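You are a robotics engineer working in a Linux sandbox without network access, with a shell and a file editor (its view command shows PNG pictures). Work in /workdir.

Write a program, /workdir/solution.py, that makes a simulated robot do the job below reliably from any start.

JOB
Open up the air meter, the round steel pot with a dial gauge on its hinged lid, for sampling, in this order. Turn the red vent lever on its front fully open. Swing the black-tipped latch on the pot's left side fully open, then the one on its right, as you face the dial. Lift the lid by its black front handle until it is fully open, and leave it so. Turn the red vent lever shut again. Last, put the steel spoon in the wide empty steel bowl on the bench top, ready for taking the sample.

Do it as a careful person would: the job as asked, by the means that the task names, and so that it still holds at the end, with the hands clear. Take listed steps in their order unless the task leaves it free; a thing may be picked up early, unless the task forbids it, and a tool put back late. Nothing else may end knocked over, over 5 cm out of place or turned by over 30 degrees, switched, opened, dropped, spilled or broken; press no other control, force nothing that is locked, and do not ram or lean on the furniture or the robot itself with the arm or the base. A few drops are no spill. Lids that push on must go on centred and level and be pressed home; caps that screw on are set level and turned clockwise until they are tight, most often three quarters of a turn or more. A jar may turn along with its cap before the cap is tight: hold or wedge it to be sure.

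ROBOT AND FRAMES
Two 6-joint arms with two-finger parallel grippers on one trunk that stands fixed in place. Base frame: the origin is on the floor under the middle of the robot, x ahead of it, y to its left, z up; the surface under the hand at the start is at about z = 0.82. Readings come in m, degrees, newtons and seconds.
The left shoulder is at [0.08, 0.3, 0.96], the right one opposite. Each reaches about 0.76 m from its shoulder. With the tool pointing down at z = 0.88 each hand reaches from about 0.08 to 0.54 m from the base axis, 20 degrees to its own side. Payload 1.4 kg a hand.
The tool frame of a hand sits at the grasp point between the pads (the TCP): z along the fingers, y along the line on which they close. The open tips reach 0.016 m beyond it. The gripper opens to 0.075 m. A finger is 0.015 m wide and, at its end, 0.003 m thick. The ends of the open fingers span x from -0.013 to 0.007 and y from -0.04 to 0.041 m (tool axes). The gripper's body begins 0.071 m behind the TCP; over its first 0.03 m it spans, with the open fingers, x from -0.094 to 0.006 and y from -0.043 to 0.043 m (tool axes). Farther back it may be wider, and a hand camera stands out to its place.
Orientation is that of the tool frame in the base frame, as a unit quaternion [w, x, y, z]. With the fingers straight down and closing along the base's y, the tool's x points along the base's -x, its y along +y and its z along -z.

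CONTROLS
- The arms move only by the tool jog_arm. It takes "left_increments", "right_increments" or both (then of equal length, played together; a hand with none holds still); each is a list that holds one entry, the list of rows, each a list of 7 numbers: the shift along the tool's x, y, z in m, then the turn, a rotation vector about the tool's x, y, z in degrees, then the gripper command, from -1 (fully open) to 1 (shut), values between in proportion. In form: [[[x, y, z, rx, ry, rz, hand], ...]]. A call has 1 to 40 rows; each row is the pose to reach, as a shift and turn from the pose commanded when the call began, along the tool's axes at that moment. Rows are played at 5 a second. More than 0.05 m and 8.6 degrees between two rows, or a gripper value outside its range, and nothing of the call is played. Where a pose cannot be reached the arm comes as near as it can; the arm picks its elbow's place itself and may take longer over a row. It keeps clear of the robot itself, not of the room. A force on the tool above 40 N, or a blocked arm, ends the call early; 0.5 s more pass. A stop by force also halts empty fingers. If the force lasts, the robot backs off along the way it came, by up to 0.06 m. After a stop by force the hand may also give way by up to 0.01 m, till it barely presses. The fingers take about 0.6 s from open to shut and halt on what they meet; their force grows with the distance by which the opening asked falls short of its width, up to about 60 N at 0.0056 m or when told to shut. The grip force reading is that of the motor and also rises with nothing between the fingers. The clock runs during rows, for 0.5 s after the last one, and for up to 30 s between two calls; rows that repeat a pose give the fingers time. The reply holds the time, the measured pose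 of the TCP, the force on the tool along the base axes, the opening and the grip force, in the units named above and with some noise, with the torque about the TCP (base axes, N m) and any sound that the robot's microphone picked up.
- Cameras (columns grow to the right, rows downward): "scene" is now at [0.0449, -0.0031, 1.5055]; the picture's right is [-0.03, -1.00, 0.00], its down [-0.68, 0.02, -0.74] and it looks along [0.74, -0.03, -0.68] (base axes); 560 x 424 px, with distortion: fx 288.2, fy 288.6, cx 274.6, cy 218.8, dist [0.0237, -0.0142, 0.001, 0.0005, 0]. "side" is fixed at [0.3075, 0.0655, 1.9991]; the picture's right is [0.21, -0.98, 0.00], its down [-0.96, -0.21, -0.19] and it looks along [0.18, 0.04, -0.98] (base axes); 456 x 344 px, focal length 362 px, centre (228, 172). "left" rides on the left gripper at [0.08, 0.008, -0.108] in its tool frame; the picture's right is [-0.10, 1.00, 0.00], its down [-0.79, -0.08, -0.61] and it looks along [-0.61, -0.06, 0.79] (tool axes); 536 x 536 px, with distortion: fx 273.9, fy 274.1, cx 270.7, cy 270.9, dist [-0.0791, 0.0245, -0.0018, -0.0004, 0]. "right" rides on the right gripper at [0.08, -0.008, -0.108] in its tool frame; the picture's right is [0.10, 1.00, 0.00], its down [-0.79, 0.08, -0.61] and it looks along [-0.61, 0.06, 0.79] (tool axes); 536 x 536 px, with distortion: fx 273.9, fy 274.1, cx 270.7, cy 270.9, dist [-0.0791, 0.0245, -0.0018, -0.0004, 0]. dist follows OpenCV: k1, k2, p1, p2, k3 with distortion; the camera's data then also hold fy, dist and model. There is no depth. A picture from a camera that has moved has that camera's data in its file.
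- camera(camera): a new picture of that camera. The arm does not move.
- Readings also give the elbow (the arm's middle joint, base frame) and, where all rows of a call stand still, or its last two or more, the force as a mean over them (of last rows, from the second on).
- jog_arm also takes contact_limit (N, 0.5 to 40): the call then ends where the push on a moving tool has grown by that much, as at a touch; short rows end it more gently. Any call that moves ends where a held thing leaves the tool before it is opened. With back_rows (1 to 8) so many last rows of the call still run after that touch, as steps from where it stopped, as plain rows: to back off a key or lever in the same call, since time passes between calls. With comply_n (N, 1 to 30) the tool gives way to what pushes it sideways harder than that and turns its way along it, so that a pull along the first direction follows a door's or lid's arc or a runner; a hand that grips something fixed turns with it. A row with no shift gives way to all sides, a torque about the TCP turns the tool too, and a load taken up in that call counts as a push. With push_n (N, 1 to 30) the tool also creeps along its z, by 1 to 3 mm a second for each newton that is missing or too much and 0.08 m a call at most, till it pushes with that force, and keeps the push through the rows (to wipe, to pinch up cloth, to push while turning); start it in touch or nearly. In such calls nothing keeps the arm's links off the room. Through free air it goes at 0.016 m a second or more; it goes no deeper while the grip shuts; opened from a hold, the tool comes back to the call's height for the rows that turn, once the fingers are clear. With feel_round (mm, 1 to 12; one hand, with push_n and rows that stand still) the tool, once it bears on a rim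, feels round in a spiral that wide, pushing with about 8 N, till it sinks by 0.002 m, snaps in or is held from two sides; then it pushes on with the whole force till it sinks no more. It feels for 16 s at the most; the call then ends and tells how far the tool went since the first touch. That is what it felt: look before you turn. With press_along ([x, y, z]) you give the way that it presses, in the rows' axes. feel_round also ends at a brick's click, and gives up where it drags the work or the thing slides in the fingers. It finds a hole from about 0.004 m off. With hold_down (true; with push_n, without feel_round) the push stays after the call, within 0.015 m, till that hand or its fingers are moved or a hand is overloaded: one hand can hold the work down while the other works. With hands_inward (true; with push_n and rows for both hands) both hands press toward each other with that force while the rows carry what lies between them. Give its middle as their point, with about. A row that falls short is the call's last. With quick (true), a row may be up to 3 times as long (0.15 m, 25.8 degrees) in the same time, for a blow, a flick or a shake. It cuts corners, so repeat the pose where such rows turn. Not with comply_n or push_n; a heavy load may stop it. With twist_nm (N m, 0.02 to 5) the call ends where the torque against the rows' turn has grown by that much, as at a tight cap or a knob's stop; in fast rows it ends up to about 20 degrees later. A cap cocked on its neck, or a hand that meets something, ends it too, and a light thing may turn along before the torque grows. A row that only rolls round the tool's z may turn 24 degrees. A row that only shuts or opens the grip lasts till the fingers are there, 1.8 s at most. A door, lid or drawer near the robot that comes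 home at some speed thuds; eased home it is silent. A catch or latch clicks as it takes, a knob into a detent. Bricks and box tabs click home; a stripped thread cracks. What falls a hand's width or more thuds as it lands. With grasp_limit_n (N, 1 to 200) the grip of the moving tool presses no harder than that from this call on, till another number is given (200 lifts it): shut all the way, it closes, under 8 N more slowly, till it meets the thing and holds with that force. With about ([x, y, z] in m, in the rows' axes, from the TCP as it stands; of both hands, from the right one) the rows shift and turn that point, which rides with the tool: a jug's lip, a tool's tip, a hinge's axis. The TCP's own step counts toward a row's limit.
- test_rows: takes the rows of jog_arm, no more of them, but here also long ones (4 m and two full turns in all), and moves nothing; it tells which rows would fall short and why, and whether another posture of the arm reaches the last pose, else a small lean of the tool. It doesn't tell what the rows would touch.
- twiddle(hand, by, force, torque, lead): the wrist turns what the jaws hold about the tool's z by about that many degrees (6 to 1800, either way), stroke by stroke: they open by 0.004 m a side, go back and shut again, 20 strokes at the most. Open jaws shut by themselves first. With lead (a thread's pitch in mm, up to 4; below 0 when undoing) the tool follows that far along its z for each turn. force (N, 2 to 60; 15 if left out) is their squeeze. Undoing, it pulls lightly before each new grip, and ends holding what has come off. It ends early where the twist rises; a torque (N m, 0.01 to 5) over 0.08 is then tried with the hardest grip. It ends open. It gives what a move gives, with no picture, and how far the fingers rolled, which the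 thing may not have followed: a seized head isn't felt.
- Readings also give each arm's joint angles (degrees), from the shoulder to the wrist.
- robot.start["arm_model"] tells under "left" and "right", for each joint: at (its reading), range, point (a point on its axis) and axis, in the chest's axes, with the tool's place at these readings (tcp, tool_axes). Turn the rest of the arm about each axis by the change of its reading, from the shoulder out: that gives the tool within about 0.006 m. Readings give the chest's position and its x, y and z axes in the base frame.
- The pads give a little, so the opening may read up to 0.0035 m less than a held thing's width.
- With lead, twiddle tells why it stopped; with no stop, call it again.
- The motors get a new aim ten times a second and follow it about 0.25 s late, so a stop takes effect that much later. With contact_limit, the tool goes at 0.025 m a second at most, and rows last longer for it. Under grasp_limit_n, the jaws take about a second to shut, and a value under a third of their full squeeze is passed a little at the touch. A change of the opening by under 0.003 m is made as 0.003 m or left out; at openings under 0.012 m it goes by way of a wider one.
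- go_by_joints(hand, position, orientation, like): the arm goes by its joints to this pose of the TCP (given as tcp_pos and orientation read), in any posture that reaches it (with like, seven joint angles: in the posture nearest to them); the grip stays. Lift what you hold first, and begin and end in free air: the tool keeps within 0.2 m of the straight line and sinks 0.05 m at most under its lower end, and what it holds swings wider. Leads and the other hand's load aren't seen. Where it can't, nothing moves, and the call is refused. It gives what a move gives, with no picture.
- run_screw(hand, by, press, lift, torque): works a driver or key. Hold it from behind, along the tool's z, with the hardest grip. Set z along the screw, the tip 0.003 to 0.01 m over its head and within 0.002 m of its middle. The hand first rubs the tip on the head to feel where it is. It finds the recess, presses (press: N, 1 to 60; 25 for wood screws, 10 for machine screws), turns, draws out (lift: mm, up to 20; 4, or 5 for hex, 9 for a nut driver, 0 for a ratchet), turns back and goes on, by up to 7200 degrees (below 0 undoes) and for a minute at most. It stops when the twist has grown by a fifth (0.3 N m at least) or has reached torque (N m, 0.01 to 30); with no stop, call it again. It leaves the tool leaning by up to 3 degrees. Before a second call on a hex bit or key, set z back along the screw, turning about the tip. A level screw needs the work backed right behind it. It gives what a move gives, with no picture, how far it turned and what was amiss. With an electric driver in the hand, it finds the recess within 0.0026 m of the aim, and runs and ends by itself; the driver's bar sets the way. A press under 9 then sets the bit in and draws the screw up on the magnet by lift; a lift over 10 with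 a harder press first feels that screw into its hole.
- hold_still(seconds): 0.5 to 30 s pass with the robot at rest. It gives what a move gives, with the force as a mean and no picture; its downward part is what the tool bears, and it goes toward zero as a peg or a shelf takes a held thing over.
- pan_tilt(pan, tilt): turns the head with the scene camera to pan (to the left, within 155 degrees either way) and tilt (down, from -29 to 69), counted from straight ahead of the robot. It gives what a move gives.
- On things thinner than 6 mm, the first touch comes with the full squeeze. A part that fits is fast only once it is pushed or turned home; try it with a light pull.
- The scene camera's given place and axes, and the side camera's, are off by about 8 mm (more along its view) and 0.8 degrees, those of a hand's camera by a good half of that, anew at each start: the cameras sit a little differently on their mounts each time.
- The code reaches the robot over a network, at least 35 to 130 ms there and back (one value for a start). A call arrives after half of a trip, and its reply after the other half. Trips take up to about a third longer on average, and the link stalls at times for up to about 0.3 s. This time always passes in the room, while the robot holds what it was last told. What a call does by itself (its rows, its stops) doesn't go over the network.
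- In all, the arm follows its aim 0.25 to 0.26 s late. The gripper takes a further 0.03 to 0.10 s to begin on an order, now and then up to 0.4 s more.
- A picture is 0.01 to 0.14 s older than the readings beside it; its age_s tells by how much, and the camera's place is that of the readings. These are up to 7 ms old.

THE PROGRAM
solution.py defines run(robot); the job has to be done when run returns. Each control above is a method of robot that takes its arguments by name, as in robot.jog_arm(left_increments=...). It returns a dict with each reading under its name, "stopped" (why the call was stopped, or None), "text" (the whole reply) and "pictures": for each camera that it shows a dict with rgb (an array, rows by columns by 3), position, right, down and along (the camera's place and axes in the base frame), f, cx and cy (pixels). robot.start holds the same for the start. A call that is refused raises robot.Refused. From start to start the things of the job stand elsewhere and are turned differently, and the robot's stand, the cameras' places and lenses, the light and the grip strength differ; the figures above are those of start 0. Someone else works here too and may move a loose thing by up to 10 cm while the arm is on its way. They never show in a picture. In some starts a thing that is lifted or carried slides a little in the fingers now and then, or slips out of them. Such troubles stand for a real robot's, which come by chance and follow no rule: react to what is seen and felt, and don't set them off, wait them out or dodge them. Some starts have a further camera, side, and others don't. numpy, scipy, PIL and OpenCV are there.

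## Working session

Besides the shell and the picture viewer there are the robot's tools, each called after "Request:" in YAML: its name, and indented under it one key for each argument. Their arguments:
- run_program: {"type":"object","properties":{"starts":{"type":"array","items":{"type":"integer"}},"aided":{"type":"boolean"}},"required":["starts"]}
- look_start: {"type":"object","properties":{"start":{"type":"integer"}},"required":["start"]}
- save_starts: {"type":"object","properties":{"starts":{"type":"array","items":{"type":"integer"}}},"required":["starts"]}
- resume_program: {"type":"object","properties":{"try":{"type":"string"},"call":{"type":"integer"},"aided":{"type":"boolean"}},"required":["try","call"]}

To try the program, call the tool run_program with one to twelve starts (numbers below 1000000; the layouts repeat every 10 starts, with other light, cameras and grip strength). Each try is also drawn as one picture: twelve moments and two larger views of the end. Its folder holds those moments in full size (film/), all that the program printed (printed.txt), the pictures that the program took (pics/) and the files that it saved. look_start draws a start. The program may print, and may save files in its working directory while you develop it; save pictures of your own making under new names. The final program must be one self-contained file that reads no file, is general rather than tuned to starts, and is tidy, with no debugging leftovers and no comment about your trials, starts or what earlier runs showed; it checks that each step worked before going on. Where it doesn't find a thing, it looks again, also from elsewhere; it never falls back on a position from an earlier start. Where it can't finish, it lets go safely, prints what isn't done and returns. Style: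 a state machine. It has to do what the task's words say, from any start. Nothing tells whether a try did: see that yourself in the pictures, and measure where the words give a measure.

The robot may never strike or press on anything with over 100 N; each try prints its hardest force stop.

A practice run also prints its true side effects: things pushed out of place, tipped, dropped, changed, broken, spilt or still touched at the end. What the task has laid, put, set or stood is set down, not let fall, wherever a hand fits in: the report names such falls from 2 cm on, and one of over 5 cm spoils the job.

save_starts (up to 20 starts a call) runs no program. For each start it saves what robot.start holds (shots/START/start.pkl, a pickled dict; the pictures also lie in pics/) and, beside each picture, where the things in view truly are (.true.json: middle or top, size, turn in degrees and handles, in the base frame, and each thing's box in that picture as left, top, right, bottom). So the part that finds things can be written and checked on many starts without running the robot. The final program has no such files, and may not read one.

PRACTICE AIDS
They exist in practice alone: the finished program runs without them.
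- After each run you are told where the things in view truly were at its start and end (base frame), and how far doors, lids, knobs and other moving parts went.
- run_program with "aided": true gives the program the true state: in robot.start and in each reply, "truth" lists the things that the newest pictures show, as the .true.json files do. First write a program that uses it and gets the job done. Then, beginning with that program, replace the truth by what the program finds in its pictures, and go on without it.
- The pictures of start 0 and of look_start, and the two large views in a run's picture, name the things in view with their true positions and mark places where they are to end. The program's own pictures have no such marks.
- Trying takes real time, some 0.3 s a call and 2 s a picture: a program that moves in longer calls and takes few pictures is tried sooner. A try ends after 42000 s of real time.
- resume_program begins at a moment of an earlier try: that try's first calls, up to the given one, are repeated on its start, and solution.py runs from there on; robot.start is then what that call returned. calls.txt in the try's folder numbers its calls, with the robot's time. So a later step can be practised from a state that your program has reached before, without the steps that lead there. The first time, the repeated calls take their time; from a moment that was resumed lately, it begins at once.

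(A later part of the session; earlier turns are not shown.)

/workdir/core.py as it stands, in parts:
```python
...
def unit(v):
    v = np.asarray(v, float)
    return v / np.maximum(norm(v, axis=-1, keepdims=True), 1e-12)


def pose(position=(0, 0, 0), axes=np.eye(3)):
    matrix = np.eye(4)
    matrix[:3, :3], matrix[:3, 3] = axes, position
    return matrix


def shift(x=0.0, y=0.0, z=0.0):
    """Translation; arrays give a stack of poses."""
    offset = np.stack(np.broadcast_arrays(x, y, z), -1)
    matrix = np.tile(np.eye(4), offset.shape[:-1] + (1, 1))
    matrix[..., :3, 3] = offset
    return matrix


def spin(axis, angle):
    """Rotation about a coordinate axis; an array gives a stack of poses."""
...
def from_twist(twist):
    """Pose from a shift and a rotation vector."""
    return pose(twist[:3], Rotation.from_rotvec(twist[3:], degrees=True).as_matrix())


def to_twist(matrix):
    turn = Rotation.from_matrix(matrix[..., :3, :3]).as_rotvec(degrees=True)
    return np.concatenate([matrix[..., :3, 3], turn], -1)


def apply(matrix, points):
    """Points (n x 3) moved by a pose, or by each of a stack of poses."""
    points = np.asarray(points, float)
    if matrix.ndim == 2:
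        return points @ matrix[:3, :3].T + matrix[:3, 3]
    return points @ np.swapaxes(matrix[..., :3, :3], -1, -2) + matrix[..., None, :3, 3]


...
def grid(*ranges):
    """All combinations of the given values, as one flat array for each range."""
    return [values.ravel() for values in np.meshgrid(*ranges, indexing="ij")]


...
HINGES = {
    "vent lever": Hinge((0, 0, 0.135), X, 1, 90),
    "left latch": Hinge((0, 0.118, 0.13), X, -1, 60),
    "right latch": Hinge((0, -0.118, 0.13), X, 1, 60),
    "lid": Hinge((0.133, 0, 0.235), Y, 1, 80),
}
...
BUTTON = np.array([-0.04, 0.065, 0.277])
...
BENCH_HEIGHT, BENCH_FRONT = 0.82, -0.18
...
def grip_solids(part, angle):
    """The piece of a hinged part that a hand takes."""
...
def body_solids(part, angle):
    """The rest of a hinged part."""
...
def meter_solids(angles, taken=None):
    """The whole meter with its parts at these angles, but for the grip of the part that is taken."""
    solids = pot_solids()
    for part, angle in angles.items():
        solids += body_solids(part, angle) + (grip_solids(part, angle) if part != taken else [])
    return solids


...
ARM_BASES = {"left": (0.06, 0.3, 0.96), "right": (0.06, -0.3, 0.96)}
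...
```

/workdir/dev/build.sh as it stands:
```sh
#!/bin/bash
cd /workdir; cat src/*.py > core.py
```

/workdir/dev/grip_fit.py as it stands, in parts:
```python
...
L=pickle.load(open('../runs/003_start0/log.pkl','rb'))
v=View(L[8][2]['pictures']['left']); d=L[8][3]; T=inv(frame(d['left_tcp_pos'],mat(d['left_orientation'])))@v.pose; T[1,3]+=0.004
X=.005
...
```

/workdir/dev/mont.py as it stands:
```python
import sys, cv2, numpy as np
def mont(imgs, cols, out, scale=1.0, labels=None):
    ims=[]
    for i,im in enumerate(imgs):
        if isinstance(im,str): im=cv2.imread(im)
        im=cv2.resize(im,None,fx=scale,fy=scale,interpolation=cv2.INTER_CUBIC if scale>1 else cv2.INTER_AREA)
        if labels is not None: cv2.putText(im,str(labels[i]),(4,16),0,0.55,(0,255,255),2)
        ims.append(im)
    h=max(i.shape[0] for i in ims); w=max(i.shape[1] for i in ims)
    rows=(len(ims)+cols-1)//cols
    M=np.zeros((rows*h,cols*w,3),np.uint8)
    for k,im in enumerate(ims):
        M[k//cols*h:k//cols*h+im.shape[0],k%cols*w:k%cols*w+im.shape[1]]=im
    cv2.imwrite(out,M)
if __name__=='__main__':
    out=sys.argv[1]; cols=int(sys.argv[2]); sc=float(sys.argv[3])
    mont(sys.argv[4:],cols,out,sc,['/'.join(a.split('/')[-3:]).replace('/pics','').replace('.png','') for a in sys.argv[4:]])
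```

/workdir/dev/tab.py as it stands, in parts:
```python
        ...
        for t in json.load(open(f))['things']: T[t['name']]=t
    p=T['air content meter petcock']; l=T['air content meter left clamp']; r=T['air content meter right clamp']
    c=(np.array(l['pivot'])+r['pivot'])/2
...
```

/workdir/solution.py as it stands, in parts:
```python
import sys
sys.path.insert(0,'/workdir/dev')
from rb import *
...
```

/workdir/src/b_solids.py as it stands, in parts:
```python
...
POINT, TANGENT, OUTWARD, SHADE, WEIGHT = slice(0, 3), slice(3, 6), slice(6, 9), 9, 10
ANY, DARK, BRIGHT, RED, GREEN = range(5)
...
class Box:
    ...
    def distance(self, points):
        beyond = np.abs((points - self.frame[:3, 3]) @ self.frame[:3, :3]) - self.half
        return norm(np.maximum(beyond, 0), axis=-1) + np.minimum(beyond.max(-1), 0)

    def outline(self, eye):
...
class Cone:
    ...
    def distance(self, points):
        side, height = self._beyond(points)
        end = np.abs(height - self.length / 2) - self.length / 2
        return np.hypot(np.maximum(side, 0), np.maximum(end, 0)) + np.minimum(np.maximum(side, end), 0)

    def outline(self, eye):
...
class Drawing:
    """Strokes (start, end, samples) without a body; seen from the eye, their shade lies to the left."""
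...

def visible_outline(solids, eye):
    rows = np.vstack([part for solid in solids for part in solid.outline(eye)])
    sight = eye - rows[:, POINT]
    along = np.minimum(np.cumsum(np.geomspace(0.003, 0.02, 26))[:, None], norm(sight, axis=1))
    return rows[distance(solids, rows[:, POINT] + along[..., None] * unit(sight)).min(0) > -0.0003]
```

```bash
cd /workdir; cat > src/e_vision.py <<'E'
# ---------------------------------------------------------------- fitting outlines to pictures
# A "sight" is the pose of a model in a camera's frame (x right, y down, z along the view).

Fit = namedtuple("Fit", "sight score information")


class View:
    """A picture with its lens, its colour gradients, and a mask of what the robot itself hides."""

    def __init__(self, picture):
        self.rgb = np.asarray(picture["rgb"], np.float32)
        self.size = np.array(self.rgb.shape[1::-1])
        axes = np.c_[picture["right"], picture["down"], picture["along"]]
        self.pose = pose(picture["position"], Rotation.from_matrix(axes).as_matrix())
        self.focal = np.array([picture["f"], picture.get("fy", picture["f"])])
        self.centre = np.array([picture["cx"], picture["cy"]]) - 0.5
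        self.distortion = np.array(picture.get("dist", np.zeros(5)), float)
        self.hidden = np.zeros(self.rgb.shape[:2], np.uint8)
        red, green, blue = cv2.split(np.sqrt(cv2.GaussianBlur(self.rgb, (0, 0), 0.8) + 8))
        light = (red + green + blue) / 3
        self.greenness = green - np.maximum(red, blue)
        rising_outward = {ANY: light, DARK: light, BRIGHT: -light, RED: green - red, GREEN: red - green}
        self.gradients = [np.dstack([cv2.Scharr(channel, -1, 1, 0), cv2.Scharr(channel, -1, 0, 1)]) / 32
                          for channel in rising_outward.values()]
        smooth = np.array([cv2.GaussianBlur(gradient, (0, 0), 1.8) for gradient in self.gradients])
        self.directions = smooth / (norm(smooth, axis=-1, keepdims=True) + np.float32(0.08))

    def project(self, points):
        x, y = np.moveaxis(np.clip(points[..., :2] / np.maximum(points[..., 2:], 1e-3), -4, 4), -1, 0)
        k1, k2, p1, p2, k3 = self.distortion
        r2 = np.minimum(x * x + y * y, 2.5)
        scale = 1 + r2 * (k1 + r2 * (k2 + r2 * k3))
        return np.stack([x * scale + 2 * p1 * x * y + p2 * (r2 + 2 * x * x),
                         y * scale + 2 * p2 * x * y + p1 * (r2 + 2 * y * y)], -1) * self.focal + self.centre

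    def rays(self, pixels):
        ideal = (np.reshape(pixels, (-1, 1, 2)) - self.centre) / self.focal
        ideal = cv2.undistortPoints(ideal, np.eye(3), self.distortion)[:, 0]
        return unit(np.c_[ideal, np.ones(len(ideal))])

    def lookup(self, image, pixels):
        column, row = np.moveaxis(np.clip(np.rint(pixels).astype(int), 0, self.size - 1), -1, 0)
        return image[row, column]

    def shows(self, pixels):
        return ((pixels > 3) & (pixels < self.size - 4)).all(-1) & (self.lookup(self.hidden, pixels) == 0)

    def hide_hull(self, points):
        hull = cv2.convexHull(np.rint(self.project(points)).astype(np.int32))
        cv2.fillConvexPoly(self.hidden, hull, 1)
        cv2.polylines(self.hidden, [hull], True, 1, 7)

    def hide_spheres(self, centres, radii):
        ball = unit([step for step in itertools.product((-1, 0, 1), repeat=3) if any(step)])
        for centre, radius in zip(centres, radii):
            if centre[Z] > radius + 0.02:
                self.hide_hull(centre + radius * ball)

    def trace(self, sight, rows):
        """Pixels and outward normals of an outline's samples."""
        pixels, ahead, outside = (self.project(apply(sight, rows[:, POINT] + 1e-4 * step))
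                                  for step in (0, rows[:, TANGENT], rows[:, OUTWARD]))
        normals = unit(ahead - pixels)[..., ::-1] * (1, -1)
        return pixels, normals * np.where(((outside - pixels) * normals).sum(-1, keepdims=True) < 0, -1, 1)

    def agreement(self, sight, rows):
        """How well the picture's edges run along an outline, for one sight or for each of a stack."""
        pixels, normals = self.trace(sight, rows)
        match = np.zeros(pixels.shape[:-1])
        for shade in np.unique(rows[:, SHADE]).astype(int):
            these = rows[:, SHADE] == shade
            along = (self.lookup(self.directions[shade], pixels[..., these, :]) * normals[..., these, :]).sum(-1)
            match[..., these] = along * (along if shade == ANY else np.abs(along))
        return (match * self.shows(pixels)) @ rows[:, WEIGHT]

    def nearest_edges(self, rows, pixels, normals, reach):
        """For each sample, the offset in pixels along its normal to an edge, and that edge's strength."""
        steps = np.arange(-reach, reach + 0.1, 0.25)
        probes = (pixels[:, None] + steps[:, None] * normals[:, None]).astype(np.float32)
        gradient = np.zeros_like(probes)
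        for shade in np.unique(rows[:, SHADE]).astype(int):
            these = rows[:, SHADE] == shade
            gradient[these] = cv2.remap(self.gradients[shade], probes[these], None, cv2.INTER_LINEAR)
        rise = (gradient * normals[:, None]).sum(-1)
        rise = np.where(rows[:, SHADE, None] == ANY, np.abs(rise), np.maximum(rise, 0))
        rise *= (rise / (norm(gradient, axis=-1) + 1e-6)) ** 4
        inner = rise[:, 1:-1]
        peaks = inner * ((inner >= rise[:, 2:]) & (inner > rise[:, :-2]))
        best = (peaks / (peaks + 0.4) * np.exp(-0.5 * (steps[1:-1] / reach) ** 2)).argmax(1)
        height = peaks[np.arange(len(best)), best]
        window = rise ** 2 * (np.abs(steps - steps[best + 1, None]) < 1.6)
        return window @ steps / (window.sum(1) + 1e-9), height ** 2 / (height ** 2 + 0.15 ** 2)


def eye_of(sight):
    return inv(sight)[:3, 3]


def on_plane(view, sight, pixels, height):
    """Where the rays of these pixels meet a level plane of the model; nan where they don't."""
    eye, rays = eye_of(sight), view.rays(pixels) @ sight[:3, :3]
    along = (height - eye[Z]) / rays[:, Z]
    return eye + np.where(along > 0, along, np.nan)[:, None] * rays


def rough_fit(view, solids, sight, reach):
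    """The sight that suits best among those whose picture lies up to reach pixels from the guess."""
    rows = visible_outline(solids, eye_of(sight))
    half = reach // 2
    span = 2 * half + 1
    field = (view.directions * (view.hidden == 0)[..., None])[:, ::2, ::2]
    field = np.pad(np.moveaxis(field, -1, 1), ((0, 0), (0, 0), (span, span), (span, span)))
    best = (0.0, sight, None, None)
    for roll, depth in itertools.product((-6, -3, 0, 3, 6), (-0.02, -0.01, 0, 0.01, 0.02)):
        trial = shift(z=depth) @ spin(Z, roll) @ sight
        pixels, normals = view.trace(trial, rows)
        near = ((pixels > -reach) & (pixels < view.size + reach - 2)).all(1)
        votes = np.zeros((span, span), np.float32)
        corners = np.rint(pixels[near] / 2).astype(int) + half + 1
        for (x, y), normal, row in zip(corners, normals[near].astype(np.float32), rows[near].tolist()):
            patch = field[int(row[SHADE]), :, y:y + span, x:x + span]
            along = patch[0] * normal[0] + patch[1] * normal[1]
            votes += row[WEIGHT] * along * (along if row[SHADE] == ANY else np.abs(along))
        if votes.max() > best[0]:
            offset = 2 * (np.array(np.unravel_index(votes.argmax(), votes.shape))[::-1] - half)
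            best = (votes.max(), trial, pixels[view.shows(pixels + offset)], offset)
    _, trial, pixels, offset = best
    if pixels is None or len(pixels) < 20:
        return sight
    return pose(axes=Rotation.align_vectors(view.rays(pixels + offset), view.rays(pixels))[0].as_matrix()) @ trial


def fine_fit(view, solids, sight, guess, spread, reaches):
    """Draw the outline onto the nearest edges; spread is how far (m, degrees) the guess may be off."""
    prior = np.diag(np.repeat(spread, 3) ** -2.0)
    nudges = np.array([from_twist(twist) for twist in 1e-5 * np.eye(6)])
    for reach in reaches:
        rows = visible_outline(solids, eye_of(sight))
        rows = rows[view.shows(view.trace(sight, rows)[0])]
        if len(rows) < 25:
            return Fit(sight, 0.0, prior)
        pixels, normals = view.trace(sight, rows)
        offsets, strength = view.nearest_edges(rows, pixels, normals, reach)
        slopes = ((view.project(apply(nudges @ sight, rows[:, POINT])) - pixels) * normals).sum(-1) / 1e-5
        pull, step = prior @ to_twist(sight @ inv(guess)), np.zeros(6)
        for _ in range(6):
            misses = offsets - step @ slopes
            weights = rows[:, WEIGHT] * strength / (1 + (4 * misses / reach) ** 2) ** 2 / 6
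            information = (slopes * weights) @ slopes.T + prior
            step = np.linalg.solve(information, slopes @ (weights * offsets) - pull)
        sight = from_twist(step) @ sight
    return Fit(sight, np.average(strength * (np.abs(misses) < 1.5), weights=rows[:, WEIGHT]), information)


def best_fit(fits):
    return max(fits, key=lambda fit: fit.score, default=Fit(None, 0.0, None))


# ---------------------------------------------------------------- seeing the hand and the meter

# The open left gripper as its camera sees it: corners (mm, tool frame) and samples up to the next one.
FINGER_OUTLINE = np.array([
    (-36.3, 62.4, -68.2, 8), (3.4, 61.3, -69.0, 8), (4.4, 60.4, -48.8, 12), (4.7, 44.3, -11.3, 8),
    (4.5, 39.6, 15.7, 2), (4.4, 36.9, 15.4, 8), (-9.4, 36.3, 9.5, 10), (-52.2, 39.6, -33.6, 0),
    (4.8, 25.5, -63.1, 10), (4.7, 2.5, -63.1, 0), (-2.4, 2.4, -69.7, 8), (-2.4, -17.5, -69.7, 0),
    (-66.1, -42.2, -43.4, 14), (-7.6, -37.0, 13.6, 3), (4.4, -37.7, 15.5, 2), (4.4, -40.4, 16.0, 8),
    (4.4, -45.2, -11.1, 12), (4.5, -62.9, -53.0, 4), (4.5, -62.9, -61.2, 8), (-37.3, -62.3, -61.6, 0)])
GOOD_FIT = 0.5


def fit_fingers(view, hand, guess):
    """How the hand's camera truly sits on its mount, from the open fingers in its picture."""
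    corners, counts = FINGER_OUTLINE[:, :3] / 1000, FINGER_OUTLINE[:, 3].astype(int)
    strokes = list(zip(corners, corners[1:], counts))
    if hand == "right":
        strokes = [(end * (1, -1, 1), start * (1, -1, 1), count) for start, end, count in strokes]
    solids = [Drawing(strokes, DARK)]
    across = np.arange(-0.0105, 0.011, 0.0015)
    trials = shift(*grid(across, across, np.arange(-0.03, 0.031, 0.002))) @ guess
    ranked = np.argsort(-view.agreement(trials, visible_outline(solids, eye_of(guess))))
    return best_fit(fine_fit(view, solids, trials[k], guess, (0.01, 0.45), (8, 6, 4, 3, 3)) for k in ranked[:5])


def hide_gripper(view, mount, gap):
    finger = np.array([(0.006, 0, 0.016), (0.006, 0.003, 0.016), (-0.009, 0, 0.015), (0.006, 0.025, -0.05),
                       (0.006, 0.025, -0.07), (-0.095, 0.025, -0.07), (-0.095, 0, -0.05), (0.006, 0, -0.07)])
    for side in (-1, 1):
        view.hide_hull(apply(mount, (finger + (0, gap / 2, 0)) * (1, side, 1)))
    view.hide_hull(apply(mount, np.transpose(grid((-0.095, 0.005), (-0.043, 0.043), (-0.15, -0.063)))))


def search_meter(view, angles):
    """Find the meter anywhere in a picture of the head camera, beginning with its green button."""
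    spots = cv2.GaussianBlur(view.greenness, (0, 0), 1.5) - cv2.GaussianBlur(view.greenness, (0, 0), 6)
    rows, columns = np.nonzero((spots == cv2.dilate(spots, np.ones((15, 15)))) & (spots > 0.15))
    peaks = np.c_[columns, rows][np.argsort(-spots[rows, columns])]
    buttons = on_plane(view, inv(view.pose), peaks, BENCH_HEIGHT + BUTTON[Z]) if len(peaks) else np.zeros((0, 3))
    solids, guesses = meter_solids(angles), []
    for button in buttons[norm(buttons[:, :2], axis=1) < 1.2][:4]:
        bearing = np.degrees(np.arctan2(button[Y], button[X]))
        guesses += list(inv(view.pose) @ pose(button) @ spin(Z, bearing + np.arange(-70, 71, 5)) @ pose(-BUTTON))
    guesses.sort(key=lambda sight: -view.agreement(sight, visible_outline(solids, eye_of(sight))))
    return best_fit(fine_fit(view, solids, sight, sight, (0.03, 2.0), (6, 4, 3, 3)) for sight in guesses[:3])


def refind_meter(view, angles, guess, reach, spread):
    """Fit the meter near where it is expected."""
    solids = meter_solids(angles)
    starts = (guess, rough_fit(view, solids, guess, reach))
    return best_fit(fine_fit(view, solids, start, guess, spread, (10, 8, 6, 5, 4, 3, 3)) for start in starts)


def read_angle(view, sight, angles, part):
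    """The angle at which a picture shows a hinged part, or None if it does not show it well."""
    others = meter_solids({name: angle for name, angle in angles.items() if name != part})
    eye = eye_of(sight)

    def outline_at(angle):
        rows = visible_outline(body_solids(part, angle) + grip_solids(part, angle), eye, others)
        return rows[view.shows(view.trace(sight, rows)[0])]

    def support(angle):
        rows = outline_at(angle)
        offsets, strength = view.nearest_edges(rows, *view.trace(sight, rows), 3)
        return rows[:, WEIGHT] @ (strength * np.exp(-0.5 * offsets ** 2)) / (rows[:, WEIGHT].sum() + 5)

    def evidence(angle):
        rows = outline_at(angle)
        return view.agreement(sight, rows) - 0.15 * rows[:, WEIGHT].sum()

    likely = sorted(range(-4, HINGES[part].travel + 5, 2), key=evidence)[-3:]
    angle = max(np.unique(np.add.outer(likely, np.arange(-3, 3.1, 0.5))), key=support)
    return float(angle) if support(angle) > 0.33 else None


E
python3 - <<'E'
s=open('/workdir/src/b_solids.py').read()
s=s.replace('''def visible_outline(solids, eye):
    rows = np.vstack([part for solid in solids for part in solid.outline(eye)])
    sight = eye - rows[:, POINT]
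    along = np.minimum(np.cumsum(np.geomspace(0.003, 0.02, 26))[:, None], norm(sight, axis=1))
    return rows[distance(solids, rows[:, POINT] + along[..., None] * unit(sight)).min(0) > -0.0003]
''','''def visible_outline(solids, eye, others=()):
    """The samples of the solids' outlines that neither they nor the others hide from the eye."""
    rows = np.vstack([part for solid in solids for part in solid.outline(eye)])
    to_eye = eye - rows[:, POINT]
    along = np.minimum(np.cumsum(np.geomspace(0.003, 0.02, 26))[:, None], norm(to_eye, axis=1))
    probes = rows[:, POINT] + along[..., None] * unit(to_eye)
    return rows[distance([*solids, *others], probes).min(0) > -0.0003]
''')
open('/workdir/src/b_solids.py','w').write(s)
E
dev/build.sh; cat > dev/util.py <<'E'
import sys; sys.path.insert(0,'/workdir'); sys.path.insert(0,'/workdir/dev')
from core import *
import pickle, json, glob, time
from mont import mont
np.set_printoptions(precision=3,suppress=True,linewidth=200)
def truth_of(s):
    T={}
    for f in glob.glob(f'/workdir/shots/{s%10}/pics/*.true.json'):
        for t in json.load(open(f))['things']: T[t['name'].replace('air content meter ','')]=t
    p=T['petcock']; c=(np.array(T['left clamp']['pivot'])+T['right clamp']['pivot'])/2
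    T['bench']=shift(c[0],c[1],.82)@spin(Z,np.degrees(np.arctan2(p['axis'][1],p['axis'][0])))
    return T
def draw(v,S,T,sc=1,col=(0,255,0),im=None):
    if im is None:
        im=v.rgb[:,:,::-1].astype(np.uint8).copy(); im[cv2.morphologyEx(v.hidden,cv2.MORPH_GRADIENT,np.ones((2,2)))>0]=(255,0,255)
        im=cv2.resize(im,None,fx=sc,fy=sc,interpolation=cv2.INTER_CUBIC)
    if S:
        p=v.trace(T,visible_outline(S,eye_of(T)))[0]; dots(im,p[v.shows(p)],sc,col)
    return im
def dots(im,p,sc=1,col=(0,255,0)):
    for a in p: cv2.circle(im,tuple(np.rint(((a+.5)*sc-.5)*8).astype(int)),7,col,-1,cv2.LINE_AA,3)
def read_pose(d,h):
    w,x,y,z=d[h+'_orientation']; return pose(d[h+'_tcp_pos'],Rotation.from_quat([x,y,z,w]).as_matrix())
SHUT={p:0 for p in HINGES}
E
cat > dev/t_meter.py <<'E'
from util import *
for s in range(20):
    d=pickle.load(open(f'/workdir/shots/{s}/start.pkl','rb')); v=View(d['pictures']['scene']); t=time.time()
    f=search_meter(v,SHUT); t1=time.time(); B=truth_of(s)['bench']; e=to_twist(inv(B)@v.pose@f.sight)
    a=[read_angle(v,f.sight,SHUT,p) for p in HINGES]; t2=time.time()
    o=[]
    for h in ARM_BASES:
        w=View(d['pictures'][h]); g=inv(w.pose)@read_pose(d,h); ff=fit_fingers(w,h,g); o+=['%.2f'%ff.score,(to_twist(ff.sight@inv(g))[:3]*1000).round()]
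    print(s,'%.2f'%f.score,(e[:3]*1000).round(),e[3:].round(1),a,*o,'t %.1f %.1f %.1f'%(t1-t,t2-t1,time.time()-t2))
E
python3 dev/t_meter.py
```

```text
0 0.81 [ 9.  5. -5.] [ 0.2  0.  -0.4] [0.5, 1.0, 0.0, 0.0] 0.79 [-3.  3.  5.] 0.90 [-2.  1. -2.] t 3.0 1.3 0.9
1 0.78 [-19. -11.  -8.] [-0.7  0.2  0.1] [1.0, 0.5, 0.0, 0.0] 0.81 [-0. -4.  7.] 0.69 [ 3. -6.  2.] t 3.0 1.3 0.8
2 0.79 [ -1. -15.   5.] [-0.2 -0.4 -1.3] [0.5, 0.5, 0.0, 0.0] 0.93 [ 2.  0. -9.] 0.89 [-2. -3. 19.] t 3.1 1.2 0.8
3 0.79 [-10.  26.  -7.] [0.5 0.2 0.4] [0.5, 0.5, -0.5, 0.0] 0.83 [-0. -3. -5.] 0.66 [-0. -3. -3.] t 3.0 1.3 0.8
4 0.81 [ 1. -1. -6.] [ 0.1 -0.   0.1] [-0.5, 0.0, 1.0, 0.0] 0.69 [ 1. -1. -9.] 0.68 [-2. -2. -4.] t 3.0 1.2 0.8
5 0.81 [-1. -7. -8.] [-0.4  0.2 -0.1] [0.5, 0.5, -0.5, 0.0] 0.93 [ 1. -2. -7.] 0.77 [ 4.  1. -3.] t 3.0 1.3 0.8
6 0.77 [-11.   5. -15.] [-0.4  0.2  0.3] [0.5, 0.5, 0.0, 0.0] 0.81 [-2. -2.  4.] 0.72 [3. 1. 4.] t 3.0 1.3 0.8
7 0.80 [-23.   9.   3.] [-0.   0.6 -0.3] [1.0, 0.5, 0.0, 0.0] 0.79 [  3.  -1. -10.] 0.80 [-5.  1. -1.] t 3.0 1.2 0.8
8 0.82 [3. 1. 0.] [ 0.1  0.3 -0.3] [0.5, 0.5, 0.5, 0.0] 0.93 [ -2.  -2. -12.] 0.78 [-1.  3. -1.] t 2.9 1.2 0.8
9 0.79 [ -8. -13.  -5.] [-1.   0.3 -0.5] [1.0, 1.0, 0.0, 0.0] 0.82 [-1.  2. -2.] 0.81 [3. 1. 5.] t 2.8 1.2 0.8
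10 0.79 [  8. -11.   2.] [-0.4 -0.2 -0.7] [1.0, 1.0, 0.0, 0.0] 0.79 [-2. -5.  4.] 0.94 [-1. -1. -5.] t 2.9 1.2 0.7
11 0.79 [-5. -2.  7.] [ 0.3 -0.2 -0.1] [1.0, 0.5, 0.0, 0.0] 0.80 [ 1.  1. 10.] 0.78 [ 1. -4.  5.] t 3.1 1.3 0.9
12 0.82 [10. -5. -4.] [-0.1 -0.3 -0.6] [0.5, 0.5, 0.5, 0.0] 0.93 [2. 1. 5.] 0.95 [ -3.   1. -19.] t 3.0 1.3 0.8
13 0.81 [19. 29. -1.] [ 0.7 -0.4  0.9] [0.0, 1.0, -5.5, 0.0] 0.76 [-3.  5. -2.] 0.65 [ -6.   3. -10.] t 3.0 1.3 0.8
14 0.81 [-5. -9. -7.] [-0.2  0.2 -1.2] [0.5, 0.5, 0.5, 0.0] 0.70 [  3.  -1. -17.] 0.57 [ 6. -2. -4.] t 3.0 1.2 0.8
15 0.82 [ -1.  -3. -21.] [ 0.4  0.6 -0.4] [0.0, 0.0, 0.5, 0.0] 0.94 [-3.  6.  7.] 0.78 [-3.  1. -6.] t 3.0 1.2 0.8
16 0.77 [  2.  -4. -14.] [-0.3  0.2  0.3] [0.0, 0.0, 0.0, 0.0] 0.81 [-3.  0. -7.] 0.75 [3. 1. 6.] t 2.9 1.2 0.8
17 0.79 [-10.   8.  -1.] [-0.1 -0.1  0.1] [0.5, 0.5, 0.0, 0.0] 0.77 [-0. -1.  4.] 0.72 [2. 2. 1.] t 2.9 1.2 0.7
18 0.82 [-1. 16. -8.] [0.  0.3 1.3] [-1.0, 0.0, 0.5, 0.0] 0.91 [-2. -2. -3.] 0.75 [-0.  2. -1.] t 2.9 1.2 0.7
19 0.78 [ 5.  5. -5.] [ 0.  -0.1 -0.1] [1.0, 0.5, 0.0, 0.0] 0.81 [-3.  0. -2.] 0.76 [ -1.  -3. -11.] t 3.0 1.2 0.8
```

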